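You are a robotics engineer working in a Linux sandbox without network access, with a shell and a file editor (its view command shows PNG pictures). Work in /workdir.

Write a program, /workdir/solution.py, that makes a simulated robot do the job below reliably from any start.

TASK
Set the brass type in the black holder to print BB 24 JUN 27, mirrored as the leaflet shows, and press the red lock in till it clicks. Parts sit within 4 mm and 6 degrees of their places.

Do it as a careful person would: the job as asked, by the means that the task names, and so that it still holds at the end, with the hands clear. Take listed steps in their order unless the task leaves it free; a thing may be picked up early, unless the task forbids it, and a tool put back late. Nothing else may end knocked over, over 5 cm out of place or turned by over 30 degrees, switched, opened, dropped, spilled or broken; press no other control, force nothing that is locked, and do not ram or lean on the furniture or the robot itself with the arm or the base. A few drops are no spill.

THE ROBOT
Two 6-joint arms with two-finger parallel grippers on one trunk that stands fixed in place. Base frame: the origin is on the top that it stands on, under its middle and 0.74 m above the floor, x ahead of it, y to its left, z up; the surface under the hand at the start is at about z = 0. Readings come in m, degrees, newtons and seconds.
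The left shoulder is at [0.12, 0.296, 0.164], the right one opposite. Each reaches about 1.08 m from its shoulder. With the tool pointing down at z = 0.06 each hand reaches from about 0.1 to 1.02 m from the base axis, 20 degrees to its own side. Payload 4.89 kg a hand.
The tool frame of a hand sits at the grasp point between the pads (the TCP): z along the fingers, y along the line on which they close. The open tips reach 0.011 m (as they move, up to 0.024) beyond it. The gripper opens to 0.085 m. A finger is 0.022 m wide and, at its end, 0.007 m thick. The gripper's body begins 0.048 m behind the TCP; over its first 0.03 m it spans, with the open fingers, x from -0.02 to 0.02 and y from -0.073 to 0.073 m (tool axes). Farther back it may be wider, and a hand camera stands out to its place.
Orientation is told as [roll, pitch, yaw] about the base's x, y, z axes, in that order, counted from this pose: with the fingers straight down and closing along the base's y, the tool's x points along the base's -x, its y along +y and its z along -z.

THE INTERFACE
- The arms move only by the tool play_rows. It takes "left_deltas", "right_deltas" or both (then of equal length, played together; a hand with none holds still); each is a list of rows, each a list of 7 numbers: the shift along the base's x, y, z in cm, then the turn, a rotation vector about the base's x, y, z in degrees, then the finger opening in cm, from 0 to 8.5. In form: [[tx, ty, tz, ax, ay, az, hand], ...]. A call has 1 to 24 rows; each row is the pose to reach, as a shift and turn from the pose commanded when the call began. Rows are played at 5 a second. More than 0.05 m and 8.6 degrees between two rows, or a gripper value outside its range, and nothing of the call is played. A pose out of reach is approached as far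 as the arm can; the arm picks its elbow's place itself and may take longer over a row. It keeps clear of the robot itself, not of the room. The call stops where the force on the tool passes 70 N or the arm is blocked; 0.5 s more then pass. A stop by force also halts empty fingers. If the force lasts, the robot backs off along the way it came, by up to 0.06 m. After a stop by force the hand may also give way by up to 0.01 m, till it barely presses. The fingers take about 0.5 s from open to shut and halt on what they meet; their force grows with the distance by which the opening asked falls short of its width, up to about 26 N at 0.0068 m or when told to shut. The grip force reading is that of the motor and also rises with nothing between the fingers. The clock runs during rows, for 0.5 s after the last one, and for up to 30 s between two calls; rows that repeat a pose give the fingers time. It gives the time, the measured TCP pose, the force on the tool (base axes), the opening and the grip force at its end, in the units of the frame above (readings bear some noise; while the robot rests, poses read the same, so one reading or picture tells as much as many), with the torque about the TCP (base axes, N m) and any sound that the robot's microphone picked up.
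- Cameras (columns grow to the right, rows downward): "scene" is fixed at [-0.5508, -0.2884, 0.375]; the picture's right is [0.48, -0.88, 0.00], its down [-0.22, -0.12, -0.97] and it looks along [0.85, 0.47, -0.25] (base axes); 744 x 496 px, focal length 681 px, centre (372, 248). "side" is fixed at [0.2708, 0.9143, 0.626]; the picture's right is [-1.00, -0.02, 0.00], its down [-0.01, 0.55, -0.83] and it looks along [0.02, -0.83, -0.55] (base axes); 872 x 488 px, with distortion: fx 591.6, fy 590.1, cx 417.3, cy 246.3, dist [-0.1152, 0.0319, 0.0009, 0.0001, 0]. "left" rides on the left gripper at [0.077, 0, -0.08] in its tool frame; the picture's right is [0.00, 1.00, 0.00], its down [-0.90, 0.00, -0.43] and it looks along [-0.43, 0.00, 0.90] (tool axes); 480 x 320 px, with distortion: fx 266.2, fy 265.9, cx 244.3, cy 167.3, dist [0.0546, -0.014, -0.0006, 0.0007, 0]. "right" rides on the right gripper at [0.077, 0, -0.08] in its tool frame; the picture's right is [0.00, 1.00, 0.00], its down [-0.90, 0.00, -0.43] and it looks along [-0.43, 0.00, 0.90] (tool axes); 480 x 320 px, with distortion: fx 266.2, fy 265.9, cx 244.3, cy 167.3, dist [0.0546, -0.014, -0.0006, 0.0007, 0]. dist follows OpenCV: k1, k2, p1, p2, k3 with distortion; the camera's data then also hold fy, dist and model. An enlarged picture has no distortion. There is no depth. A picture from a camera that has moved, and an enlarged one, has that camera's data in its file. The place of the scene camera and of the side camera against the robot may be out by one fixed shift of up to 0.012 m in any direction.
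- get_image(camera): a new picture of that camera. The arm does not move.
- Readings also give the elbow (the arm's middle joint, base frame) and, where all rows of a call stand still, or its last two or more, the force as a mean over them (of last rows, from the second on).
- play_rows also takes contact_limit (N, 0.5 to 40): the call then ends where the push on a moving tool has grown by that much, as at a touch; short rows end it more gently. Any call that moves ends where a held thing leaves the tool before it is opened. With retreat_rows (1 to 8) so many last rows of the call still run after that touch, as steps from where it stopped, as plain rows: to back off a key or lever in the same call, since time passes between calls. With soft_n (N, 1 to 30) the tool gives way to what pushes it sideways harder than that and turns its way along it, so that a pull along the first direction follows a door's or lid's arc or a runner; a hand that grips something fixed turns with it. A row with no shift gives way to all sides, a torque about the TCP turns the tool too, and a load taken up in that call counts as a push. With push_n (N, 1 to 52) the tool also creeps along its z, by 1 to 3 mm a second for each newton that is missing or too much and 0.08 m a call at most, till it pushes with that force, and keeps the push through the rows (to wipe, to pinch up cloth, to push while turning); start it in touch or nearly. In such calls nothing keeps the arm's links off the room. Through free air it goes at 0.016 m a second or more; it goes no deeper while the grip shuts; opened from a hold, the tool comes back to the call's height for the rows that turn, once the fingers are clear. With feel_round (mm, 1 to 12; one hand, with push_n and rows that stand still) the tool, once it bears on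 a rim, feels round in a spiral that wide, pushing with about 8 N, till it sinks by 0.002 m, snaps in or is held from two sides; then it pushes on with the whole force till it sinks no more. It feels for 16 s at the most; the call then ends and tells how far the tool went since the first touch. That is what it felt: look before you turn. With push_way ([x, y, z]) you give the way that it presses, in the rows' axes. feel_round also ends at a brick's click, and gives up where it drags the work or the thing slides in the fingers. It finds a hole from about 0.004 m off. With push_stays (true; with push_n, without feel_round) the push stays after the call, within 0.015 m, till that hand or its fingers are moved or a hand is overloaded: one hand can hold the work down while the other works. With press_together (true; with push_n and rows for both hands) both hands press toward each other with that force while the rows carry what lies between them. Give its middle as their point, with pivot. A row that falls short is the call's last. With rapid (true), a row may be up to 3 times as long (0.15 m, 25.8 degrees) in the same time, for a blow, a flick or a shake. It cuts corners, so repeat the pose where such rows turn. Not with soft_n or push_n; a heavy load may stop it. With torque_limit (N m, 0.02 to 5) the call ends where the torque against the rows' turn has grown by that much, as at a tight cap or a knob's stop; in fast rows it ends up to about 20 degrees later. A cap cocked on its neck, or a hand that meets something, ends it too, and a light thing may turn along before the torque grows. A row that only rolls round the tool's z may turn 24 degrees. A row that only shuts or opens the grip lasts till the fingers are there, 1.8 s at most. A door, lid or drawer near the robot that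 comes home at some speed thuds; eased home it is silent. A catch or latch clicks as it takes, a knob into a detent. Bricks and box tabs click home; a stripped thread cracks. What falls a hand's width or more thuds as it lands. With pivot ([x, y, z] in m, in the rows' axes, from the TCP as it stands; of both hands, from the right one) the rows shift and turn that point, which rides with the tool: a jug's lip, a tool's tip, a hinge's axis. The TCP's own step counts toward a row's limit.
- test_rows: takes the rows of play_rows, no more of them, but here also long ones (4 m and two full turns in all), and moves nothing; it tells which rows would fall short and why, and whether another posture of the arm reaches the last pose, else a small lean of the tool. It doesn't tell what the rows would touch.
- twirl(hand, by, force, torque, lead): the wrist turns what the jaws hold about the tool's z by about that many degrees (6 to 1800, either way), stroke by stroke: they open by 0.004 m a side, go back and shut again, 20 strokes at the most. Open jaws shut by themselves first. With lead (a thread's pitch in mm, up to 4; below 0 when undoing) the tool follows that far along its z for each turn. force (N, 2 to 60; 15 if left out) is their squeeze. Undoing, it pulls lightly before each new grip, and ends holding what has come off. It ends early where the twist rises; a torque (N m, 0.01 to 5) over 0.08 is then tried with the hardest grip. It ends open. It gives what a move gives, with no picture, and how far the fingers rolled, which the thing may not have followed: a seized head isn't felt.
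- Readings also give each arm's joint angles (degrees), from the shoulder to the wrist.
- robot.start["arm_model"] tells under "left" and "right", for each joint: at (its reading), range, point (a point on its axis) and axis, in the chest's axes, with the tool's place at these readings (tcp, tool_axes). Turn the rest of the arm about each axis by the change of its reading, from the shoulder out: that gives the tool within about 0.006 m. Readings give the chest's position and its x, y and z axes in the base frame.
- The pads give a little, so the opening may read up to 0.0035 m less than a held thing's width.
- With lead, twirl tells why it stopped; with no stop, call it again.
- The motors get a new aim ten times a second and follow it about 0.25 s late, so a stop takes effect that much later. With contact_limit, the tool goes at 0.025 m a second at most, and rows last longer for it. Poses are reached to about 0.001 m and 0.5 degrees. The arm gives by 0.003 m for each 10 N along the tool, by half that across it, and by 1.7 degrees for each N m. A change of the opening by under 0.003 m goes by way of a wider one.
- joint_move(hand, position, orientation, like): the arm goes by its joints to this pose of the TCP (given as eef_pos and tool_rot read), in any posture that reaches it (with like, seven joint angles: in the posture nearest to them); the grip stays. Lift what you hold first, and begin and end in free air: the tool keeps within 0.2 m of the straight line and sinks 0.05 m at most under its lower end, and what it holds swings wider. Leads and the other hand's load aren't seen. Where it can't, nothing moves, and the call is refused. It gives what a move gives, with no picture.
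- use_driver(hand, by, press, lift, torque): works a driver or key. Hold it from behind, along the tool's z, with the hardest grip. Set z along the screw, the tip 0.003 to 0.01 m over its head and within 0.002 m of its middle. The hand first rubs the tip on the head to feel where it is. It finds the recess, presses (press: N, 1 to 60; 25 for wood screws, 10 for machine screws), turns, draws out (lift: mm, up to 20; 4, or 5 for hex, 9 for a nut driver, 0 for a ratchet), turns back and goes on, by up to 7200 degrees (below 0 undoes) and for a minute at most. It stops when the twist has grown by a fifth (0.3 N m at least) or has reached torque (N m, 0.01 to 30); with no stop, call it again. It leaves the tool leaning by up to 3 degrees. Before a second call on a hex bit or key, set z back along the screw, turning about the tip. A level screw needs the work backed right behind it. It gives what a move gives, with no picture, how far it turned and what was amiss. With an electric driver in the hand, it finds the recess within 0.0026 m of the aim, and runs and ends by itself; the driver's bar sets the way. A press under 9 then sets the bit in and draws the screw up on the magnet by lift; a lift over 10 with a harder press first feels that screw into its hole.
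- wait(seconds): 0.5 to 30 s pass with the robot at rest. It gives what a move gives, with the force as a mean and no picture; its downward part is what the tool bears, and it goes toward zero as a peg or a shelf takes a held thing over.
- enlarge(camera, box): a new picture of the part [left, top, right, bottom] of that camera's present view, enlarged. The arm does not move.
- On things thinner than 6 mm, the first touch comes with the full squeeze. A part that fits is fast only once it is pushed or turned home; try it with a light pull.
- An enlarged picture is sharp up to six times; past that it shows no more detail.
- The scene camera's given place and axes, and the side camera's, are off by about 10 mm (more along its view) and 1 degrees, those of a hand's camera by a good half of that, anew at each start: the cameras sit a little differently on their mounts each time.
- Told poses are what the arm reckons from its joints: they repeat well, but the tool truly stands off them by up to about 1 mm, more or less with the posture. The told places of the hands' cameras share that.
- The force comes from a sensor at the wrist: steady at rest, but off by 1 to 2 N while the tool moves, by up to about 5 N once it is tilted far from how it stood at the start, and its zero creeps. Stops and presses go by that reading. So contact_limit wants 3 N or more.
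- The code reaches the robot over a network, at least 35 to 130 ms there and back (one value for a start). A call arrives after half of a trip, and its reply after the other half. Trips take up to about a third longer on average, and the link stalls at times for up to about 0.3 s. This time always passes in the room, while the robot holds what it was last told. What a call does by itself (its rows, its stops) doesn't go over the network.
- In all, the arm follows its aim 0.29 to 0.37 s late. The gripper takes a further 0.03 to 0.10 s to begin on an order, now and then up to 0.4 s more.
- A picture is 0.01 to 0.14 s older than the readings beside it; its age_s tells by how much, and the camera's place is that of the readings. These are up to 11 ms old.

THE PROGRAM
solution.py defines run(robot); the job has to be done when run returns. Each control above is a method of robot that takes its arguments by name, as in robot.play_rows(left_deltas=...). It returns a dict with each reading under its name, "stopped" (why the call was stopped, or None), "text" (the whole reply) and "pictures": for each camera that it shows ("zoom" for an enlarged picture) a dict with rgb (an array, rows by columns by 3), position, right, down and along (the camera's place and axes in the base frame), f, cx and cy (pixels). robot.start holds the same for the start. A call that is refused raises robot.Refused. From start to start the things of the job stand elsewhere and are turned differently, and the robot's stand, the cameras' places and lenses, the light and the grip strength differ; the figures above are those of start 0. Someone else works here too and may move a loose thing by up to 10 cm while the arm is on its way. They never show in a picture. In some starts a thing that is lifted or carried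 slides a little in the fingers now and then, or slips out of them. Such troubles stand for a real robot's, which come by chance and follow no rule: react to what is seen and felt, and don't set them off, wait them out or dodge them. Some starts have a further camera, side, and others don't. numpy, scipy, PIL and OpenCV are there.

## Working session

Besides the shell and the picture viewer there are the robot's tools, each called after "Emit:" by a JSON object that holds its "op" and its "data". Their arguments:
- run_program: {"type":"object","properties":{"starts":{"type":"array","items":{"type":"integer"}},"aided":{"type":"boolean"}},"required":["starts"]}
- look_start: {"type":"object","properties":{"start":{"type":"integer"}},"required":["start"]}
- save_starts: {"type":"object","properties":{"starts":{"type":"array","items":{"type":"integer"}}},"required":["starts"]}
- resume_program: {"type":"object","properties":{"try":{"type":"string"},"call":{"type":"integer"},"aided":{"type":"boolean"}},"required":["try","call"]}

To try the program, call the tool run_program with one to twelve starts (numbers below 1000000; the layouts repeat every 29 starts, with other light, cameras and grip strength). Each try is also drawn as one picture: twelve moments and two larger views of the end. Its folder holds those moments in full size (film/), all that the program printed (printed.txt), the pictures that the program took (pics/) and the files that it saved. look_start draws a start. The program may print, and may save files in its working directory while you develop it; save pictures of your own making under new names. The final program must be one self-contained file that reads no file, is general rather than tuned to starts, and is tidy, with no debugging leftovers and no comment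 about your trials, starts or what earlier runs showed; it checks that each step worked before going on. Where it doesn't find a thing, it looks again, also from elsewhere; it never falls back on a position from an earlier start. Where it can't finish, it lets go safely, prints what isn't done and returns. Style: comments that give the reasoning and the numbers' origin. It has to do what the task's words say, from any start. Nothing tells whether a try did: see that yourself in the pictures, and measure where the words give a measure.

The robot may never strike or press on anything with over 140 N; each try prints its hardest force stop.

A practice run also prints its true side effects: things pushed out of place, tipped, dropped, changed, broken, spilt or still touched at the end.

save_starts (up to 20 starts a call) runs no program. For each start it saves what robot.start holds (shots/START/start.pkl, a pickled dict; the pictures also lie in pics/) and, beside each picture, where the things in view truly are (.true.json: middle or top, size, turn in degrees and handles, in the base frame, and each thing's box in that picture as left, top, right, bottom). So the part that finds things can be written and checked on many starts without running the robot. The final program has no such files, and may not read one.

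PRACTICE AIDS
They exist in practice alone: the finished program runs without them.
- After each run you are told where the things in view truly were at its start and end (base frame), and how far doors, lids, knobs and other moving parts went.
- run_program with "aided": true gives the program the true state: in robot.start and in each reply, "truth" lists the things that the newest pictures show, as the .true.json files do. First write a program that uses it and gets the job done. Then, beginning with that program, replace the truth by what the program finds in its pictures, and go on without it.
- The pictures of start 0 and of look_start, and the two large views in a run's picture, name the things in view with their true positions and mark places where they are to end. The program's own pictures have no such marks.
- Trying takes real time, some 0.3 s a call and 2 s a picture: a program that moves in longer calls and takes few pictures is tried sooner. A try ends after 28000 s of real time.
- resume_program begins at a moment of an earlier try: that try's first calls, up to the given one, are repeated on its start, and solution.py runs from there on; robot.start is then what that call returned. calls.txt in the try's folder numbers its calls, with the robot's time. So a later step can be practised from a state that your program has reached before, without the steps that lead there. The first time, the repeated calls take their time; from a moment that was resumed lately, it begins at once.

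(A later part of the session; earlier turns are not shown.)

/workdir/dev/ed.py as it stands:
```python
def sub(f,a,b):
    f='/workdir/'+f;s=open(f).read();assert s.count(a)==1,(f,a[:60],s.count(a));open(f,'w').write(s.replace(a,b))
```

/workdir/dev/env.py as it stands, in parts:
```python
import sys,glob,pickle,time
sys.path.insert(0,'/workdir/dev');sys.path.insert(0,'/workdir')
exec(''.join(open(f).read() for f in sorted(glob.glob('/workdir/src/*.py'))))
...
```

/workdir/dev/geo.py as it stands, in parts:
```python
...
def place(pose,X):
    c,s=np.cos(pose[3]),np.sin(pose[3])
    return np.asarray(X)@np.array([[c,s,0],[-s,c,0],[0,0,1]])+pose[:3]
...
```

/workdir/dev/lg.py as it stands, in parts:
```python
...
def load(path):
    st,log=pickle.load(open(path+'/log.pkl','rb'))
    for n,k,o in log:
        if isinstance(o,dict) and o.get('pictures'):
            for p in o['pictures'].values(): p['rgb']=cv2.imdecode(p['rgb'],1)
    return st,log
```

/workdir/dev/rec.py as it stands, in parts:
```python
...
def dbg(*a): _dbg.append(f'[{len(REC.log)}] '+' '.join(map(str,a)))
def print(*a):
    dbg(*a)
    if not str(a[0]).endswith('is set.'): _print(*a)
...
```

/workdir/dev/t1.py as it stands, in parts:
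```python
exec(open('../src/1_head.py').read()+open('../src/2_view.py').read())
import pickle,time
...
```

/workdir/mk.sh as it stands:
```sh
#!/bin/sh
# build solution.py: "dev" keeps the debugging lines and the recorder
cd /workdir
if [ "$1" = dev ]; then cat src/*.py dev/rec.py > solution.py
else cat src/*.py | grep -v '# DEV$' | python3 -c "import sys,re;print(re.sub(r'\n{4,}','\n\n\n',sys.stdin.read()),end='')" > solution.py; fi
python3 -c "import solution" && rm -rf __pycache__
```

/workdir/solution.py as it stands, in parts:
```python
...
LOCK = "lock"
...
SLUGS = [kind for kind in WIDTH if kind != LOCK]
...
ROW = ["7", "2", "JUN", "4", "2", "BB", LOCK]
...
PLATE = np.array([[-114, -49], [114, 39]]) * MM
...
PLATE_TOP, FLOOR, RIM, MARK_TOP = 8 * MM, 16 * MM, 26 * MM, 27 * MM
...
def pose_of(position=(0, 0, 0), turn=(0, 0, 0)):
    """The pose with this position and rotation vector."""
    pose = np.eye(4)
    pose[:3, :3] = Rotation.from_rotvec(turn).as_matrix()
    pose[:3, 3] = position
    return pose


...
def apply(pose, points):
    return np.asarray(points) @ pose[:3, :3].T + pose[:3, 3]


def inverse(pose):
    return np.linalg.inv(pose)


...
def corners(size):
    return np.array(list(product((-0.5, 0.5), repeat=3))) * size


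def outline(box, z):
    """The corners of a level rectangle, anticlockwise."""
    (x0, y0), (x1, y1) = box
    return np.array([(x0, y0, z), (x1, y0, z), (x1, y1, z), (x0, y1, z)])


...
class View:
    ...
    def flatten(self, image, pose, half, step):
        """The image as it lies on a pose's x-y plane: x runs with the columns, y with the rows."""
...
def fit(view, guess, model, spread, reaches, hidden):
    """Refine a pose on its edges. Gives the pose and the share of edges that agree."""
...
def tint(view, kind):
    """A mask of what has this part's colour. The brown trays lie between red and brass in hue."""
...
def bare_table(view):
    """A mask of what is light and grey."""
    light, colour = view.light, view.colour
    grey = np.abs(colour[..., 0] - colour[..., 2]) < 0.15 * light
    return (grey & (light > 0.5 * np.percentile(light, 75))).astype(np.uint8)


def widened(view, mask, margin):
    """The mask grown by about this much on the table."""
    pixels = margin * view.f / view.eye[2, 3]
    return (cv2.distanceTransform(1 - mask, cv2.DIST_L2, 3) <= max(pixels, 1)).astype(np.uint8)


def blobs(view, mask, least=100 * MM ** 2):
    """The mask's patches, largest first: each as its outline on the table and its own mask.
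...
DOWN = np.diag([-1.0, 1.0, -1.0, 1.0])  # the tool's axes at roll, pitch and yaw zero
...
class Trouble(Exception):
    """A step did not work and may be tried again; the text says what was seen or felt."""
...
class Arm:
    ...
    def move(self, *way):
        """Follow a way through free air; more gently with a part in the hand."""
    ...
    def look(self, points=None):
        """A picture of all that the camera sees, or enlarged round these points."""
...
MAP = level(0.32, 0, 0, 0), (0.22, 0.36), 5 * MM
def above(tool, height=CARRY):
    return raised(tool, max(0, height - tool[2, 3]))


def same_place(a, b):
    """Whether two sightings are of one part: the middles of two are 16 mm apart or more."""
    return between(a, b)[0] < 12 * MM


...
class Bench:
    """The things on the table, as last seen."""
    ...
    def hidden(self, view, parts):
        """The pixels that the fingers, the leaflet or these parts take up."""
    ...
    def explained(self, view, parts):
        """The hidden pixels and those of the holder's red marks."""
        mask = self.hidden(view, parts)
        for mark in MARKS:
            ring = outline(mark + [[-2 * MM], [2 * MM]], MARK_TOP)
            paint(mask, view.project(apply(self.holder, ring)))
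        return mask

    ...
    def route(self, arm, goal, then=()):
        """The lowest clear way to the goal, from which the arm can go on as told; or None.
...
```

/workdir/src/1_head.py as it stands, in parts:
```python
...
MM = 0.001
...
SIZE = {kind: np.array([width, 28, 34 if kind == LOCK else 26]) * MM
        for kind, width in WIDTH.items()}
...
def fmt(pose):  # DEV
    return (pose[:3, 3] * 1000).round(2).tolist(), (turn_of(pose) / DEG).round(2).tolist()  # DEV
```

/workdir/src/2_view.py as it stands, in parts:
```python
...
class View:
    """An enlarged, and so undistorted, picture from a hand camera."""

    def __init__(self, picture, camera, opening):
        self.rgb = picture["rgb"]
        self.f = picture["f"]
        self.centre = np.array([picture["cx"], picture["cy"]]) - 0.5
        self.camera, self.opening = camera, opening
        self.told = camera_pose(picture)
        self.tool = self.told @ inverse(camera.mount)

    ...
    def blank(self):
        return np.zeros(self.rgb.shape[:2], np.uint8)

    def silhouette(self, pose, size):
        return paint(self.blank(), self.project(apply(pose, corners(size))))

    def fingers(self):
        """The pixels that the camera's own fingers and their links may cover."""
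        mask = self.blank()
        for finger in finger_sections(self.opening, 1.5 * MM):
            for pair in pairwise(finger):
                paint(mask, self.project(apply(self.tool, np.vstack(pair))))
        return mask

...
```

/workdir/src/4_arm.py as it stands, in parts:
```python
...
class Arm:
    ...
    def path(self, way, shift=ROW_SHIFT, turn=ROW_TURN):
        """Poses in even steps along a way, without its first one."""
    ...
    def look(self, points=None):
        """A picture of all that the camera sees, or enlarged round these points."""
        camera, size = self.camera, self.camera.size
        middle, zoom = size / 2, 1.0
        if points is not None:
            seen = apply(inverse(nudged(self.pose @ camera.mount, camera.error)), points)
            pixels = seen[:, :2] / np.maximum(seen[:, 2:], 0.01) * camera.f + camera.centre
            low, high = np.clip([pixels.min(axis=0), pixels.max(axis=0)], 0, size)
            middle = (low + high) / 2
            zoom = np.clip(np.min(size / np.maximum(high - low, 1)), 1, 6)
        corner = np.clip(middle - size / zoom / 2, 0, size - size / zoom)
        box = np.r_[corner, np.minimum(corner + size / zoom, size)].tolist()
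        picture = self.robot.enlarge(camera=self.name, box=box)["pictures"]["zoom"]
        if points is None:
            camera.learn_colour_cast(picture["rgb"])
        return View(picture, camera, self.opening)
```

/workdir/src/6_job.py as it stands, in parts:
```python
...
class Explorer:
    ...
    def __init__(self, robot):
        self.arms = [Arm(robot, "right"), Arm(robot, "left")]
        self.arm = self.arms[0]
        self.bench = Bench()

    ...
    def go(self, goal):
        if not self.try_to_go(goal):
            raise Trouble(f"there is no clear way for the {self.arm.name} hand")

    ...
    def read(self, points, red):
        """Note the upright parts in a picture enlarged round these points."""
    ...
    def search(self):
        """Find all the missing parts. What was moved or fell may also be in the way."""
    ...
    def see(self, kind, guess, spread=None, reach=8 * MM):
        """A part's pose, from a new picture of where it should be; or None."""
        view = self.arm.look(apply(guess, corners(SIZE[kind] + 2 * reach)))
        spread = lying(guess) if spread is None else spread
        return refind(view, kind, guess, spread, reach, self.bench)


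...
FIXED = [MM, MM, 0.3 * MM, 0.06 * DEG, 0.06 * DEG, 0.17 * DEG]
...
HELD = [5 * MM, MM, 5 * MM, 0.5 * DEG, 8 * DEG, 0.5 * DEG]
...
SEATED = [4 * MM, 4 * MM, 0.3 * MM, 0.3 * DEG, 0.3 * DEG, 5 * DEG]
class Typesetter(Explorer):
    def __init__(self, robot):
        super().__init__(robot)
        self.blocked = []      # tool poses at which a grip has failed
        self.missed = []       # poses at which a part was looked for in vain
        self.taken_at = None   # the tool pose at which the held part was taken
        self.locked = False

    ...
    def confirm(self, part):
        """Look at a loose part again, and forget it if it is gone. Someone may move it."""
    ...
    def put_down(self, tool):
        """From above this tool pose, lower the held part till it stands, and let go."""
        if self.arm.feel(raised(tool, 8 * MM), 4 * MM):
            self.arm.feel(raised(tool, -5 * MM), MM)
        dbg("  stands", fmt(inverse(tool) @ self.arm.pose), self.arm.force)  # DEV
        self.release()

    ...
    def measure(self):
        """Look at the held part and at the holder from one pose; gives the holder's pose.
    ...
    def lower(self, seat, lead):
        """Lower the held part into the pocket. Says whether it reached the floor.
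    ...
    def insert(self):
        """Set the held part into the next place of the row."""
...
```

View /tmp/a.png

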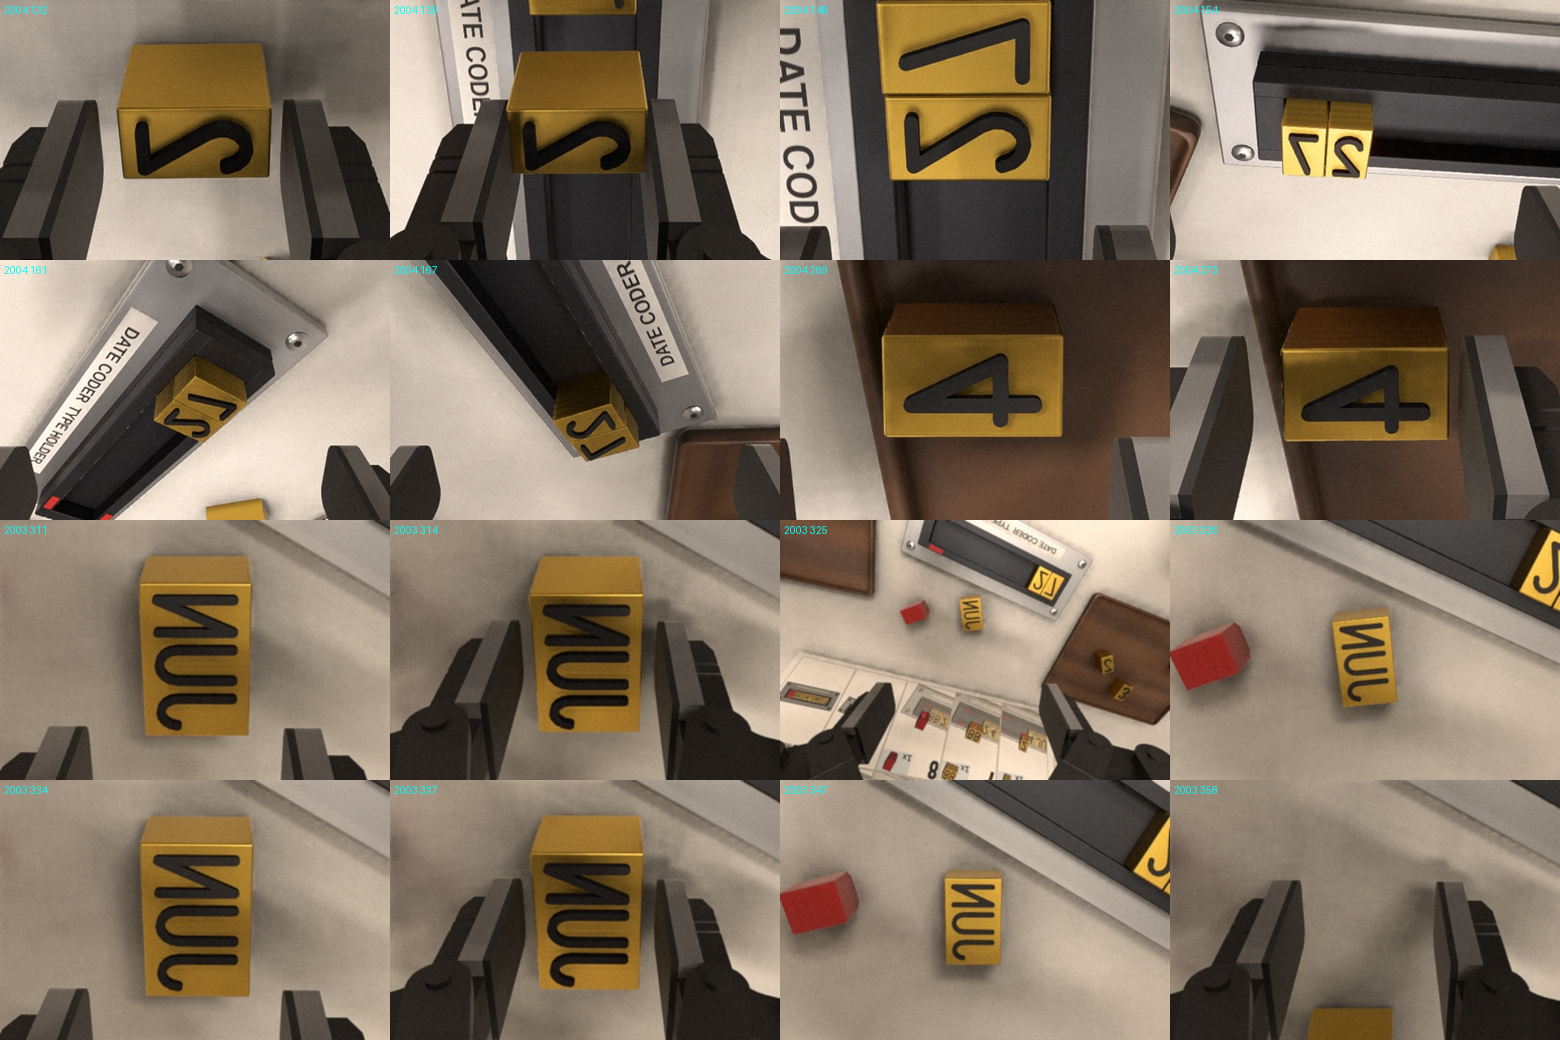

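```bash
cd /workdir && cp -r src dev/src_038 && grep -n 'DEV' src/*.py | cut -c1-210; cat dev/rec.py; cat dev/ed.py; cat dev/chaos3.py; ./mk.sh dev
```

```text
src/1_head.py:205:def fmt(pose):  # DEV
src/1_head.py:206:    return (pose[:3, 3] * 1000).round(2).tolist(), (turn_of(pose) / DEG).round(2).tolist()  # DEV
src/3_find.py:302:    dbg("  lock", round(miss / MM, 2), round(agreement, 2))  # DEV
src/3_find.py:311:    dbg("  evidence", np.round(scores[:8], 2).tolist(), round(max(scores), 2))  # DEV
src/3_find.py:328:    dbg("  fallen", kind, len(sightings), [round(float(miss) / MM, 2) for miss, _ in fits[:5]])  # DEV
src/3_find.py:335:        dbg("  fallen", kind, len(sightings), [round(float(miss) / MM, 2) for miss, _ in fits[:5]])  # DEV
src/3_find.py:362:    REC.note("refind", kind, guess, spread, reach, snapshot(bench))  # DEV
src/3_find.py:370:        dbg("  refind", kind, "score", round(score, 2), found)  # DEV
src/3_find.py:373:    dbg("  refind", kind, round(score, 2), round(agreement, 2), fmt(inverse(guess) @ pose))  # DEV
src/4_arm.py:67:    force = property(lambda self: np.array(self.reading[self.name + "_wrist_force"]))  # DEV
src/6_job.py:73:                dbg("leaflet", fmt(bench.leaflet @ pose_of((0, 0.1015, 0))))  # DEV
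src/6_job.py:96:        dbg("calibration views", len(views))  # DEV
src/6_job.py:100:        dbg("calibrated", arm.name, round(worst / MM, 2), fmt(holder), fmt(nudged(np.eye(4), error)))  # DEV
src/6_job.py:129:        dbg("  unread", [(red, (spot[:2] / MM).round().tolist()) for red, spot in unread])  # DEV
src/6_job.py:142:            dbg("  found", part.kind, fmt(part.pose))  # DEV
src/6_job.py:175:        REC.note("examine", spot, red, len(views), snapshot(bench))  # DEV
src/6_job.py:180:            dbg("  fallen", bench.loose[-1].kind, fmt(bench.loose[-1].pose), bench.loose[-1].pose[:3, 2].round(2))  # DEV
src/6_job.py:191:        dbg("  lean", part.kind, fmt(part.pose), part.pose[:3, 2].round(2))  # DEV
src/6_job.py:208:        dbg("search", bench.missing)  # DEV
src/6_job.py:283:                    dbg("pick", part.kind, arm.name, grip.regrips, round(grip.awkwardness, 2), round(grip.width, 4), len(way))  # DEV
src/6_job.py:309:        dbg("  beside", fmt(inverse(tool) @ arm.pose), "z", (apply(part.pose, corners(SIZE[part.kind]))[:, 2].min() / MM).round(1))  # DEV
src/6_job.py:336:        dbg("  stands", fmt(inverse(tool) @ self.arm.pose), self.arm.force)  # DEV
src/6_job.py:357:                    dbg("aside", fmt(pose), len(way))  # DEV
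src/6_job.py:372:                dbg("as held", fmt(tool))  # DEV
src/6_job.py:389:        dbg("  at", kind, fmt(inverse(seat) @ pose), REC.t)  # DEV
src/6_job.py:421:        REC.note("holder", bench.holder, bench.leaflet, [(p.kind, p.pose) for p in bench.parts + [held]])  # DEV
src/6_job.py:425:        dbg("  holder", round(agreement, 2), fmt(inverse(bench.holder) @ holder), "held", fmt(load.pose @ DOWN))  # DEV
src/6_job.py:444:            dbg("  down", fmt(inverse(seat) @ arm.pose @ load.pose), arm.force, bool(arm.reading["stopped"]))  # DEV
src/6_job.py:465:            dbg("  slid", fmt(inverse(seat) @ arm.pose @ load.pose), arm.force, bool(arm.reading["stopped"]))  # DEV
src/6_job.py:484:                dbg("  press", force, fmt(inverse(tool) @ arm.pose), arm.force, bool(arm.reading["stopped"]))  # DEV
src/6_job.py:581:        dbg(_tb.format_exc())  # DEV


# ---- development only: record all calls ----
import pickle as _pk, time as _tm, traceback as _tb
_dbg=[]; _print=print
def dbg(*a): _dbg.append(f'[{len(REC.log)}] '+' '.join(map(str,a)))
def print(*a):
    dbg(*a)
    if not str(a[0]).endswith('is set.'): _print(*a)
def snapshot(b): return b.holder,b.leaflet,[(p.kind,p.pose) for p in b.loose],[(p.kind,p.pose) for p in b.placed]
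class _Rec:
    def __init__(s, r): s._r=r; s.start=r.start; s.Refused=r.Refused; s.log=[]; s.notes=[]; s.t=0.
    def note(s,*a): s.notes.append((len(s.log),)+a)
    def __getattr__(s, n):
        f=getattr(s._r,n)
        def g(**k):
            try: out=f(**k)
            except s._r.Refused as e:
                print('REFUSED',n,e); s.log.append((n,k,('refused',str(e)))); raise
            o=dict(out)
            if o.get('pictures'):
                o['pictures']={c:dict(p,rgb=cv2.imencode('.png',p['rgb'])[1]) for c,p in o['pictures'].items()}
            s.log.append((n,k,o)); s.t=out.get('time',s.t)
            if n=='play_rows' and 'heard' in out['text']: dbg([l for l in out['text'].split('\n') if 'heard' in l])
            return out
        return g
_run=run
def run(robot):
    global REC
    REC=r=_Rec(robot); t=_tm.process_time()
    if not {'left','right'}<=set(r.start.get('pictures') or ()):
        r.start=dict(r.start,arm_model={h:{'point':[[0.06,y,0]]} for h,y in (('left',.42),('right',-.42))},
                     pictures={h:robot.get_image(camera=h)['pictures'][h] for h in ('left','right')})
    try: _run(r)
    except Exception: dbg(_tb.format_exc()); _print(_tb.format_exc()[-260:])
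    finally:
        st=dict(r.start); st['pictures']={k:v for k,v in st['pictures'].items() if k in('left','right')}
        open('dev.txt','w').write('\n'.join(_dbg)+'\n')
        _pk.dump(r.notes,open('notes.pkl','wb'))
        _pk.dump((st,r.log),open('log.pkl','wb')); print('calls',len(r.log),'cpu',round(_tm.process_time()-t,1),'time',r.t)
def sub(f,a,b):
    f='/workdir/'+f;s=open(f).read();assert s.count(a)==1,(f,a[:60],s.count(a));open(f,'w').write(s.replace(a,b))

# ---- development only: let go of parts just after lifting ----
class CH: left=6; rng=None; kinds={}
_pick=Typesetter.pick
def _cpick(self,part,grip):
    _pick(self,part,grip); arm=self.arm
    if CH.rng is None: CH.rng=np.random.default_rng(int(arm.robot.start['pictures']['left']['rgb'].sum())+2)
    n=len(self.bench.placed); near=arm.aim[0,3]<0.25 or arm.aim[0,3]>0.43
    if CH.left and CH.kinds.get(n,0)<2 and CH.rng.random()<(.7 if near else .25):
        a=CH.rng.uniform(0,2*np.pi)
        t=pose_of((.06*np.cos(a),.06*np.sin(a),CH.rng.uniform(0,.02)))@arm.aim
        if self.bench.room(arm,[arm.aim,t],0.06)>0.004 and arm.reaches([t]):
            CH.left-=1; CH.kinds[n]=CH.kinds.get(n,0)+1
            dbg('CHAOS',part.kind,fmt(arm.aim)[0],round(a/DEG))
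            arm.load=None; arm.grip=max(0.06,arm.opening+0.015); arm.play(arm.path([arm.aim,t],0.015)+[t]*2)
            raise Trouble('dropped '+part.kind)
Typesetter.pick=_cpick
_p0=_print
def _print(*a):
    if not str(a[0]).startswith('Trying'): _p0(*a)
```

Emit:
{"op": "run_program", "data": {"starts": [2004]}}

```text
start 2004: the program ran to its end; ended at 341 s after 334 calls; force stops 0; side effects: none; picture: runs/041_start2004/film.png
truly, at the start (base frame, m): figure seven type slug middle [0.442, 0.348, 0.013], turned -152.0 degrees; figure two type slug middle [0.435, 0.135, 0.013], turned -97.0 degrees; june type slug middle [0.443, 0.054, 0.013], turned 53.0 degrees; figure four type slug middle [0.191, 0.287, 0.018], turned 148.0 degrees; figure two type slug middle [0.196, 0.041, 0.013], turned -180.0 degrees; best before type slug middle [0.099, -0.2, 0.013], turned 47.0 degrees; type lock middle [0.144, 0.001, 0.017], turned -174.0 degrees; leaflet middle [0.607, 0.2, 0.133], turned -95.0 degrees; july type slug middle [0.29, -0.125, 0.018], turned -88.0 degrees; january type slug middle [0.36, -0.215, 0.018], turned -87.0 degrees; word tray middle [0.325, -0.17, 0.006], turned -90.0 degrees; figure five type slug middle [0.257, 0.433, 0.018], turned -110.0 degrees; figure three type slug middle [0.297, 0.347, 0.018], turned -114.0 degrees
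truly, at the end (base frame, m): figure seven type slug middle [0.325, 0.173, 0.029], turned -90.0 degrees; figure two type slug middle [0.325, 0.156, 0.029], turned -90.0 degrees; june type slug middle [0.325, 0.126, 0.029], turned -90.0 degrees; figure four type slug middle [0.325, 0.096, 0.029], turned -90.0 degrees; figure two type slug middle [0.325, 0.079, 0.029], turned -90.0 degrees; best before type slug middle [0.325, 0.056, 0.029], turned -90.0 degrees; type lock middle [0.325, 0.029, 0.033], turned 90.0 degrees; figure five type slug middle [0.256, 0.433, 0.018], turned -110.0 degrees; figure three type slug middle [0.296, 0.346, 0.018], turned -114.0 degrees; figure tray middle [0.264, 0.359, 0.006], turned -112.0 degrees
The holder prints BB 24 JUN 27 and the lock has clicked.
calls 334 cpu 25.1 time 340.6
```

```bash
cd /workdir && grep -v 'refind\|found\|unread' runs/041_start2004/dev.txt | cut -c1-200; python3 - <<'E'
import glob,re,numpy as np
v=[]
for f in glob.glob('runs/03[4-7]_start*/dev.txt')+glob.glob('runs/041_*/dev.txt'):
    for l in open(f):
        m=re.search(r'  at (\S+) \(\[(.*?)\], \[(.*?)\]',l)
        if m: v.append([float(x) for x in m.group(2).split(',')]+[float(x) for x in m.group(3).split(',')])
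v=np.array(v); print(len(v)); print(np.percentile(np.abs(v),[50,90,99,100],axis=0).round(2))
E
```

```text
[29] calibration views 7
[29] calibrated right 1.16 ([324.18, 99.52, 0.0], [-0.0, -0.0, -90.11]) ([-1.91, -3.6, 3.05], [0.03, 0.21, 0.52])
[29] leaflet ([608.36, 200.15, 0.0], [-0.0, -0.0, -95.39])
[37]   lock 0.29 0.88
[73] calibration views 7
[73] calibrated left 0.67 ([325.3, 97.86, 0.0], [-0.0, -0.0, -90.18]) ([3.63, -0.48, 3.19], [0.08, -0.57, 0.51])
[73] leaflet ([609.36, 197.56, 0.0], [-0.0, -0.0, -95.29])
[87] pick 7 left 0 0.0 0.028 3
[92]   beside ([-0.1, -0.06, -0.74], [-0.0, 0.21, 0.28]) z 0.2
[98]   holder 0.96 ([-1.29, 0.26, -0.08], [-0.02, -0.01, -0.02]) held ([-5.64, -0.05, 27.12], [-3.16, -0.18, -179.82])
[101]   down ([2.12, 0.0, -0.12], [-0.01, -0.1, -0.16]) [-0.2  0.3  1.3] True
[102]   slid ([0.52, 0.2, -0.15], [-0.0, -0.3, -0.16]) [ 0.1 -1.6  0.6] False
[105]   at 7 ([-0.44, 0.58, 0.32], [-0.04, -0.31, -0.08]) 103.8
[106] pick 2 left 0 0.0 0.028 3
[112]   beside ([-0.23, 0.59, -0.31], [0.14, 0.24, -0.19]) z 0.5
[118]   holder 0.93 ([-0.53, -1.47, 0.33], [0.01, -0.03, -0.03]) held ([5.38, -2.29, 24.05], [-0.09, -0.49, -0.04])
[121]   down ([2.29, 0.17, 1.08], [-0.02, -0.16, -0.05]) [-1.   0.6  0.8] True
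[122]   slid ([0.39, 0.22, 1.08], [-0.12, -0.16, -0.05]) [-1.6 -0.8  0. ] False
[125]   at 2 ([0.21, -1.03, 0.42], [0.06, -0.31, -0.14]) 131.2
[126] pick JUN left 0 0.0 0.028 3
[131]   beside ([-0.03, 0.25, -0.06], [0.08, 0.08, 0.02]) z -0.2
[137]   holder 0.87 ([0.06, -1.24, 0.15], [0.02, -0.04, 0.02]) held ([-1.72, -2.23, 24.59], [-0.08, -0.25, 0.18])
[140]   down ([2.02, 0.11, 9.37], [-0.04, 0.09, -0.12]) [-0.3  0.3 -2.7] True
[142]   down ([2.42, -0.89, -0.13], [-0.04, 0.09, -0.12]) [ 0.5  0.6 -2.2] True
[143]   slid ([-0.04, -0.0, -0.32], [-0.04, -0.01, -0.12]) [-0.6 -0.2 -1.1] False
[146]   at JUN ([-0.32, -1.03, 0.39], [0.01, 0.37, -0.11]) 162.3
[177] pick 4 left 1 0.26 0.028 3
[182]   beside ([-0.03, 0.18, -0.99], [0.17, -0.31, -0.13]) z 4.9
[186] aside ([240.0, 120.0, 13.0], [0.0, 0.0, 150.0]) 3
[189]   stands ([-0.22, -0.14, 0.09], [0.1, 0.1, -0.0]) [-0.2  0.1  0.7]
[192] pick 4 left 0 0.0 0.028 3
[197]   beside ([-0.32, 0.41, -0.73], [-0.01, 0.1, 0.12]) z 0.4
[203]   holder 0.97 ([-1.06, 0.61, 0.19], [-0.01, -0.03, 0.04]) held ([-4.81, -0.3, 26.02], [0.27, -0.73, -179.95])
[206]   down ([2.06, 0.04, -0.73], [0.04, -0.1, -0.12]) [ 0.6 -0.5  0.7] True
[207]   slid ([0.06, 0.24, -0.53], [0.04, -0.1, -0.12]) [-0.2 -0.6  0.1] False
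[210]   at 4 ([-0.1, 0.43, 0.43], [-0.02, 0.07, -0.35]) 211.4
[211] pick 2 left 0 0.0 0.028 3
[216]   beside ([0.08, 0.56, -0.93], [-0.04, -0.08, -0.1]) z 0.3
[223]   holder 0.95 ([-0.8, 0.49, 0.14], [-0.0, -0.04, 0.04]) held ([-5.01, -0.11, 24.74], [-0.09, 0.14, 179.86])
[226]   down ([2.36, -0.11, -0.41], [-0.09, -0.1, -0.02]) [0.2 0.3 1. ] True
[227]   slid ([0.6, 0.09, -0.32], [-0.09, -0.2, -0.02]) [ 0.  -0.9  0.3] False
[230]   at 2 ([-0.04, 0.73, 0.26], [-0.18, -0.12, -0.25]) 238.0
[260] pick BB right 1 0.26 0.028 3
[265]   beside ([-0.15, -0.14, -0.51], [-0.08, -0.19, -0.04]) z 0.2
[268] aside ([240.0, 80.0, 13.0], [0.0, 0.0, 60.0]) 3
[271]   stands ([0.19, 0.29, -0.52], [0.05, 0.1, 0.19]) [-0.5  0.7 -1.1]
[274] pick BB right 0 0.0 0.028 3
[279]   beside ([0.27, -0.29, 0.28], [-0.02, 0.23, -0.17]) z 0.1
[285]   holder 0.89 ([0.16, -0.05, -0.12], [-0.03, -0.0, 0.04]) held ([-0.15, -0.72, 23.68], [-0.11, -0.39, 0.22])
[288]   down ([2.54, 0.37, 0.94], [-0.16, 0.01, 0.05]) [ 0.3  0.3 -1.7] True
[289]   slid ([0.18, 0.37, 0.64], [-0.16, -0.09, 0.05]) [-0.2 -0.6  0.5] False
[292]   at BB ([-0.47, 0.15, 0.89], [0.01, -0.14, 0.06]) 294.1
[296]   at 7 ([0.34, -0.08, 0.86], [-0.01, 0.29, 0.37]) 299.6
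[297]   at 2 ([0.73, 0.55, -0.13], [0.22, -0.07, 1.12]) 299.6
[298]   at JUN ([0.15, 0.64, -0.13], [0.44, 0.08, 0.09]) 299.6
[299]   at 4 ([0.2, 0.07, -0.15], [0.21, 0.11, -0.21]) 299.6
[300]   at 2 ([0.2, 0.05, -0.16], [0.24, 0.17, -1.46]) 299.6
[301]   at BB ([0.6, 0.09, 0.78], [0.22, -0.13, 0.05]) 299.6
[302] pick lock right 0 0.0 0.028 3
[308]   beside ([0.68, -0.48, -0.64], [-0.36, 0.1, -0.1]) z -0.2
[315]   holder 0.97 ([-0.27, 0.75, 0.17], [-0.01, -0.03, -0.03]) held ([-2.52, 0.23, 31.94], [1.63, 1.18, 179.91])
[318] ['heard: snap']
[318]   down ([-0.28, -0.06, 0.0], [-0.34, -0.01, -0.08]) [-0.6  0.4  6. ] False
[325]   at 7 ([0.36, -0.09, 0.77], [0.07, 0.24, 0.15]) 334.2
[326]   at 2 ([0.59, 0.58, -0.09], [0.21, -0.03, 1.19]) 334.2
[327]   at JUN ([0.47, 0.37, 0.57], [0.24, -0.06, 0.15]) 334.2
[328]   at 4 ([0.17, 0.18, -0.16], [0.22, 0.1, -0.23]) 334.2
[329]   at 2 ([0.4, 0.03, 0.07], [0.2, -0.14, -0.41]) 334.2
[330]   at BB ([0.55, 0.23, 0.64], [0.23, 0.1, -0.04]) 334.2
[331]   at lock ([0.27, 0.13, 0.1], [-0.16, -0.22, -1.05]) 334.2
[334] The holder prints BB 24 JUN 27 and the lock has clicked.
633
[[0.47 0.29 0.29 0.09 0.13 0.18]
 [1.05 0.63 0.7  0.24 0.31 0.6 ]
 [2.3  1.02 0.88 0.42 0.5  1.22]
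 [3.41 1.13 0.98 0.51 0.67 1.68]]
```

```bash
cd /workdir && cat > /tmp/e.py <<'E'
import sys; sys.path.insert(0,'/workdir/dev')
from ed import sub
# the view knows what the hand holds
sub('src/2_view.py','def __init__(self, picture, camera, opening):','def __init__(self, picture, camera, opening, load=None):')
sub('src/2_view.py','self.camera, self.opening = camera, opening','self.camera, self.opening, self.load = camera, opening, load')
sub('src/2_view.py','''        """The pixels that the camera's own fingers and their links may cover."""
        mask = self.blank()
''','''        """The pixels that the camera's own fingers, their links and their load may cover."""
        mask = self.blank()
        if self.load:
            mask |= self.silhouette(self.tool @ self.load.pose, SIZE[self.load.kind] + 3 * MM)
''')
sub('src/4_arm.py','View(picture, camera, self.opening)','View(picture, camera, self.opening, self.load)')
E
python3 /tmp/e.py; grep -n 'View(' src/*.py; sed -n 104,146p src/6_job.py; sed -n 296,470p src/6_job.py
```

```text
src/4_arm.py:177:        return View(picture, camera, self.opening, self.load)
        return True

    def scan(self):
        """Note the bare table, and read each patch of brass or red that is not yet known.

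        Gives the patches that stay unread, each as whether it is red and its place.
        """
        arm, bench, unread = self.arm, self.bench, []
        wide = arm.look()
        bench.bare |= wide.flatten(bare_table(wide) & (1 - bench.hidden(wide, [])), *MAP)
        for red in (False, True):
            mask = tint(wide, LOCK if red else SLUGS[0])

            def unknown():
                return mask & (1 - widened(wide, bench.explained(wide, bench.parts), 3 * MM))

            while patches := blobs(wide, unknown()):
                points, blob = patches[0]
                x, y, _ = points.mean(axis=0)
                # What lies farther off or is larger than this is none of the job's parts.
                if -0.1 < x < 0.75 and abs(y) < 0.6 and np.ptp(points, axis=0).max() < 0.2:
                    self.read(np.vstack(points[:, None] + corners([0.06, 0.06, 0])), red)
                    rests = blobs(wide, unknown() & blob)
                    unread += [(red, rest.mean(axis=0)) for rest, _ in rests]
                mask &= 1 - blob
        dbg("  unread", [(red, (spot[:2] / MM).round().tolist()) for red, spot in unread])  # DEV
        return unread

    def read(self, points, red):
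        """Note the upright parts in a picture enlarged round these points."""
        bench, view = self.bench, self.arm.look(points)
        if red:
            hidden = bench.explained(view, [part for part in bench.parts if part.kind != LOCK])
            found = find_lock(view, points.mean(axis=0), hidden, bench)
        else:
            found = find_slugs(view, bench.hidden(view, bench.placed), bench)
        for part in found:
            bench.note(part)
            dbg("  found", part.kind, fmt(part.pose))  # DEV

    def look_round(self, spot):
        """Pictures of a spot from directions at least 38 degrees apart."""
        around, views = spot + corners([0.09, 0.09, 0.05]), []
            self.missed.append(part.pose)
            self.bench.loose.remove(part)
            raise Trouble(f"{part.kind} is no longer where it was seen")

    def pick(self, part, grip):
        """From above the part, take it and lift it."""
        arm = self.arm
        self.confirm(part)
        arm.move(above(part.pose @ grip.tool))
        arm.feel(part.pose @ grip.tool, 4 * MM)
        self.confirm(part)
        tool = part.pose @ grip.tool
        shift, turn = between(tool, arm.pose)
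        dbg("  beside", fmt(inverse(tool) @ arm.pose), "z", (apply(part.pose, corners(SIZE[part.kind]))[:, 2].min() / MM).round(1))  # DEV
        self.bench.loose.remove(part)   # if the grip fails, the part has to be found anew
        if shift > 5 * MM or turn > 8 * DEG:
            self.blocked.append(tool)
            raise Trouble(f"the fingers did not come down beside {part.kind}")
        if shift > MM:
            arm.feel(tool, MM)
        arm.set_grip(0.0)
        if not grip.narrowest < arm.opening < grip.width + PAD_GIVE:
            self.blocked.append(tool)
            raise Trouble(f"the fingers closed on {arm.opening / MM:.0f} mm, not on {part.kind}")
        # The pads square the part and centre it between them.
        offset = (inverse(arm.pose) @ tool)[:3, 3] * [1, 0, 1]
        arm.load, self.taken_at = Part(part.kind, pose_of(offset) @ inverse(grip.tool)), arm.aim
        arm.move(above(arm.aim))

    def release(self):
        """Open just clear of the part and rise."""
        arm = self.arm
        arm.load = None
        arm.set_grip(arm.opening + 8 * MM)
        arm.move(raised(arm.aim, 0.02), above(arm.aim))

    def put_down(self, tool):
        """From above this tool pose, lower the held part till it stands, and let go."""
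        if self.arm.feel(raised(tool, 8 * MM), 4 * MM):
            self.arm.feel(raised(tool, -5 * MM), MM)
        dbg("  stands", fmt(inverse(tool) @ self.arm.pose), self.arm.force)  # DEV
        self.release()

    def set_aside(self):
        """Put the held part on the bare table, as upright as can be and fit for its next grip."""
        arm, bench, load = self.arm, self.bench, self.arm.load
        face = face_down(inverse(load.pose))
        height = np.abs(face[2, :3]) @ SIZE[load.kind] / 2
        for spot in bench.free_spots(arm.aim)[:80]:
            poses = [level(*spot[:2], height, yaw) @ face for yaw in np.arange(0, 360, 30) * DEG]
            poses.sort(key=lambda pose: abs(arm.coordinates(pose @ inverse(load.pose))[3]
                                            - arm.coordinates(arm.aim)[3]))
            for pose in poses:
                tool = pose @ inverse(load.pose)
                if bench.room(arm, [above(tool), tool], arm.opening + 8 * MM) < 2 * MM:
                    continue
                grip, again = next(self.options(arm, Part(load.kind, pose)), (None, None))
                if grip is None or grip.regrips > rolls_needed(face):
                    continue
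                way = bench.route(arm, above(tool), then=[tool, above(tool), above(again), again])
                if way is not None:
                    dbg("aside", fmt(pose), len(way))  # DEV
                    arm.move(*way)
                    self.put_down(tool)
                    bench.note(Part(load.kind, pose))
                    return
        self.put_down_as_held()

    def put_down_as_held(self):
        """For a part that is held by its edges. It tips onto a face, and has to be found anew."""
        arm = self.arm
        held = apply(arm.aim @ arm.load.pose, corners(SIZE[arm.load.kind]))
        for spot in self.bench.free_spots(arm.aim):
            tool = pose_of(spot - [*held.mean(axis=0)[:2], held[:, 2].min()]) @ arm.aim
            way = self.bench.route(arm, above(tool), then=[tool])
            if way is not None:
                dbg("as held", fmt(tool))  # DEV
                arm.move(*way)
                return self.put_down(tool)
        raise Lost(f"there is no free place to put {arm.load.kind} down")

    # ----- Setting a part -----

    def seat(self, index, holder):
        return holder @ pose_of((PLACES[index], 0, FLOOR + SIZE[ROW[index]][2] / 2))

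    def check_place(self):
        """Look at the row's next place, and count its part as set if it sits there."""
        bench, index = self.bench, len(self.bench.placed)
        kind, seat = ROW[index], self.seat(index, bench.holder)
        pose = self.see(kind, seat, SEATED)
        if pose is None:
            return False
        dbg("  at", kind, fmt(inverse(seat) @ pose), REC.t)  # DEV
        bench.note(Part(kind, pose))
        shift, turn = between(seat, pose)
        # Well within the 4 mm and 6 degrees allowed. Across, the pocket leaves 0.75 mm of
        # play, so a part that seems to stand further aside leans on the rim.
        across = abs((inverse(seat) @ pose)[1, 3])
        if shift > 3.2 * MM or turn > 4.5 * DEG or across > 1.6 * MM:
            return False
        bench.placed.append(bench.loose.pop())
        return True

    def check_row(self):
        """Look over the row. From the first part that is out of place on, it counts as loose."""
        bench = self.bench
        self.arm.set_grip(WIDE)
        self.go(self.facing_holder(yaw_of(bench.holder) + np.pi / 2, 0.22))
        bench.loose, bench.placed = bench.parts, []
        for _ in ROW if self.locked else ROW[:-1]:
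            if not self.check_place():
                break

    def measure(self):
        """Look at the held part and at the holder from one pose; gives the holder's pose.

        The arm's and the camera's own errors are then the same in both, and drop out.
        """
        arm, bench, load = self.arm, self.bench, self.arm.load
        held = Part(load.kind, self.see(load.kind, arm.pose @ load.pose, HELD, 10 * MM))
        if held.pose is None:
            raise Trouble(f"{load.kind} is not seen in the fingers as it was taken")
        load.pose = inverse(arm.pose) @ held.pose
        view = arm.look(apply(bench.holder, outline(PLATE, PLATE_TOP)))
        REC.note("holder", bench.holder, bench.leaflet, [(p.kind, p.pose) for p in bench.parts + [held]])  # DEV
        holder, agreement = fit(view, bench.holder, holder_edges, FIXED,
                                [2 * MM, 1.2 * MM, 0.8 * MM],
                                bench.hidden(view, bench.parts + [held]))
        dbg("  holder", round(agreement, 2), fmt(inverse(bench.holder) @ holder), "held", fmt(load.pose @ DOWN))  # DEV
        return holder if agreement > 0.5 else bench.holder

    def lower(self, seat, lead):
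        """Lower the held part into the pocket. Says whether it reached the floor.

        The pocket is only 1.5 mm wider than a part. One that touches the rim is lifted
        and tried a little to each side, so that nothing is dragged.
        """
        arm, load = self.arm, self.arm.load
        # A slug goes in clear of the one before. The lock has to ride in on its wedge.
        lead, force = (0, 8) if load.kind == LOCK else (lead, 4)
        for across in np.array([0, -0.7, 0.7, -1.4, 1.4]) * MM:
            entry = seat @ pose_of((lead, across, 0)) @ inverse(load.pose)
            if across == 0:
                arm.move(above(entry))
            if not arm.feel(raised(entry, RIM - FLOOR + 3 * MM), 4 * MM):
                return False
            arm.feel(raised(entry, -2 * MM), 1.2 * MM, force)
            dbg("  down", fmt(inverse(seat) @ arm.pose @ load.pose), arm.force, bool(arm.reading["stopped"]))  # DEV
            if (arm.pose - entry)[2, 3] < 5 * MM:   # on the rim it would be 10 mm
                return True
        return False

    def insert(self):
        """Set the held part into the next place of the row."""
        arm, bench, load, index = self.arm, self.bench, self.arm.load, len(self.bench.placed)
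        arm.heard_click = False
        for lead in (2 * MM, 5 * MM):
            self.go(above(self.seat(index, bench.holder) @ inverse(load.pose)))
            seat = self.seat(index, self.measure())
            home = seat @ inverse(load.pose)
            if bench.room(arm, [above(home), home], arm.opening, *bench.placed[-1:]) < 0:
                raise Trouble(f"{load.kind} has slid too far in the fingers")
            if self.lower(seat, lead):
                break
        else:
            raise Trouble(f"{load.kind} does not go into the pocket")
        if load.kind != LOCK:   # slide it along the floor, up to the one before
            arm.feel(raised(home, (arm.aim - home)[2, 3]), 0.8 * MM, force=6)
            dbg("  slid", fmt(inverse(seat) @ arm.pose @ load.pose), arm.force, bool(arm.reading["stopped"]))  # DEV
        self.release()
        if load.kind == LOCK:
            self.press_lock(seat)
        elif not self.check_place():
            raise Trouble(f"{load.kind} does not sit in its place")
```

```bash
cd /workdir && cat > /tmp/e.py <<'E'
import sys; sys.path.insert(0,'/workdir/dev')
from ed import sub
F='src/6_job.py'
sub(F,'''        """Note the bare table, and read each patch of brass or red that is not yet known.

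        Gives the patches that stay unread, each as whether it is red and its place.
        """
        arm, bench, unread = self.arm, self.bench, []
        wide = arm.look()
        bench.bare |= wide.flatten(bare_table(wide) & (1 - bench.hidden(wide, [])), *MAP)
        for red in (False, True):
            mask = tint(wide, LOCK if red else SLUGS[0])

            def unknown():
                return mask & (1 - widened(wide, bench.explained(wide, bench.parts), 3 * MM))

            while patches := blobs(wide, unknown()):
''','''        """Note the bare table and the parts in a wide view. Gives the unread patches."""
        bench, view = self.bench, self.arm.look()
        bench.bare |= view.flatten(bare_table(view) & (1 - bench.hidden(view, [])), *MAP)
        return self.read_unknown(view)

    def look_out(self, spot):
        """Before the hand goes down at a spot: someone may have moved a part close to it."""
        bench, known = self.bench, list(self.bench.loose)
        self.read_unknown(self.arm.look(spot + corners([0.12, 0.12, 0])))
        for part in bench.loose:
            if not any(same_place(part.pose, other.pose) for other in known):
                raise Trouble(f"{part.kind} has been moved to where the hand was going")
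        bench.loose = known

    def read_unknown(self, view):
        """Read each patch of brass or red that is not yet known.

        Gives the patches that stay unread, each as whether it is red and its place.
        """
        bench, unread = self.bench, []
        for red in (False, True):
            mask = tint(view, LOCK if red else SLUGS[0])

            def unknown():
                return mask & (1 - widened(view, bench.explained(view, bench.parts), 3 * MM))

            while patches := blobs(view, unknown()):
''')
sub(F,'rests = blobs(wide, unknown() & blob)','rests = blobs(view, unknown() & blob)')
sub(F,'''        self.confirm(part)
        arm.move(above(part.pose @ grip.tool))
''','''        self.confirm(part)
        self.look_out(part.pose[:3, 3])
        arm.move(above(part.pose @ grip.tool))
''')
sub(F,'''                way = bench.route(arm, above(tool), then=[tool, above(tool), above(again), again])
                if way is not None:
                    dbg("aside", fmt(pose), len(way))  # DEV
                    arm.move(*way)
                    self.put_down(tool)
''','''                # From 35 mm short of the spot, the held part hides none of it.
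                short = above(above(tool) @ pose_of((-0.035, 0, 0)))
                way = bench.route(arm, short, [above(tool), tool, above(tool), above(again), again])
                if way is not None:
                    dbg("aside", fmt(pose), len(way))  # DEV
                    arm.move(*way)
                    self.look_out(spot)
                    self.put_down(tool)
''')
sub(F,'''        """From above this tool pose, lower the held part till it stands, and let go."""
        if self.arm.feel''','''        """Lower the held part to this tool pose till it stands, and let go."""
        self.arm.move(above(tool))
        if self.arm.feel''')
sub(F,'''    def check_place(self):
        """Look at the row's next place, and count its part as set if it sits there."""
        bench, index = self.bench, len(self.bench.placed)
        kind, seat = ROW[index], self.seat(index, bench.holder)
        pose = self.see(kind, seat, SEATED)
''','''    def see_holder(self):
        """The holder's pose as it seems from here.

        A part that is seen from the same pose shares the arm's and the camera's own errors
        with it, so that they drop out.
        """
        bench = self.bench
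        view = self.arm.look(apply(bench.holder, outline(PLATE, PLATE_TOP)))
        holder, agreement = fit(view, bench.holder, holder_edges, FIXED,
                                [2 * MM, 1.2 * MM, 0.8 * MM], bench.hidden(view, bench.parts))
        dbg("  holder", round(agreement, 2), fmt(inverse(bench.holder) @ holder))  # DEV
        return holder if agreement > 0.5 else bench.holder

    def see_load(self):
        """Measure how the part sits in the fingers; it may have slid."""
        arm, load = self.arm, self.arm.load
        pose = self.see(load.kind, arm.pose @ load.pose, HELD, 10 * MM)
        if pose is None:
            raise Trouble(f"{load.kind} is not seen in the fingers as it was taken")
        load.pose = inverse(arm.pose) @ pose
        dbg("  held", fmt(load.pose @ DOWN))  # DEV

    def check_place(self, seat):
        """Look at the row's next seat, and count its part as set if it sits there."""
        bench, kind = self.bench, ROW[len(self.bench.placed)]
        pose = self.see(kind, seat, SEATED)
''')
sub(F,'''        bench.loose, bench.placed = bench.parts, []
        for _ in ROW if self.locked else ROW[:-1]:
            if not self.check_place():
                break
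''','''        holder = self.see_holder()
        bench.loose, bench.placed = bench.parts, []
        for index in range(len(ROW) if self.locked else len(ROW) - 1):
            if not self.check_place(self.seat(index, holder)):
                break
''')
s=open('/workdir/'+F).read()
a=s.index('    def measure(self):'); b=s.index('    def lower(self')
open('/workdir/'+F,'w').write(s[:a]+s[b:])
sub(F,'''            seat = self.seat(index, self.measure())
''','''            self.see_load()
            seat = self.seat(index, self.see_holder())
''')
sub(F,'elif not self.check_place():','elif not self.check_place(seat):')
E
python3 /tmp/e.py && ./mk.sh && awk 'length>100' solution.py; grep -n 'measure(\|check_place\|put_down(' src/*.py dev/chaos*.py | cut -c1-150
cat > dev/chaos4.py <<'E'

# ---- development only: make the program forget where a part is, and aim at that place ----
class CH4: rng=None; target=None; left=2
_free=Bench.free_spots
def _cfree(self,near):
    if CH4.target is None: return _free(self,near)
    t,CH4.target=CH4.target,None
    return [t]+_free(self,near)
Bench.free_spots=_cfree
_pick4=Typesetter.pick
def _cpick4(self,part,grip):
    _pick4(self,part,grip); arm,bench=self.arm,self.bench
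    if CH4.rng is None: CH4.rng=np.random.default_rng(int(arm.robot.start['pictures']['left']['rgb'].sum())+3)
    others=[p for p in bench.loose if p.kind in ROW and p.pose[2,3]<SIZE[p.kind][2]/2+.003 and .17<p.pose[0,3]<.46 and abs(p.pose[1,3]-bench.holder[1,3])<.2]
    if CH4.left and others and grip.regrips==0:
        CH4.left-=1
        v=others[CH4.rng.integers(len(others))]; a=CH4.rng.uniform(0,2*np.pi); r=CH4.rng.uniform(0,.035)
        true=v.pose; far=_free(bench,arm.aim); far=[s for s in far if np.linalg.norm(s[:2]-true[:2,3])>.09][5]
        CH4.target=np.array([true[0,3]+r*np.cos(a),true[1,3]+r*np.sin(a),0])
        v.pose=pose_of((far[0]-true[0,3],far[1]-true[1,3],0))@true
        dbg('CHAOS forgot',v.kind,fmt(true)[0],'spot',CH4.target.round(3))
        raise Trouble('forgot '+v.kind)
Typesetter.pick=_cpick4
E
./mk.sh dev; cat dev/chaos4.py >> solution.py
```

```text
src/6_job.py:346:    def put_down(self, tool):
src/6_job.py:377:                    self.put_down(tool)
src/6_job.py:392:                return self.put_down(tool)
src/6_job.py:422:    def check_place(self, seat):
src/6_job.py:447:            if not self.check_place(self.seat(index, holder)):
src/6_job.py:492:        elif not self.check_place(seat):
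src/6_job.py:583:            self.put_down(self.taken_at)
```

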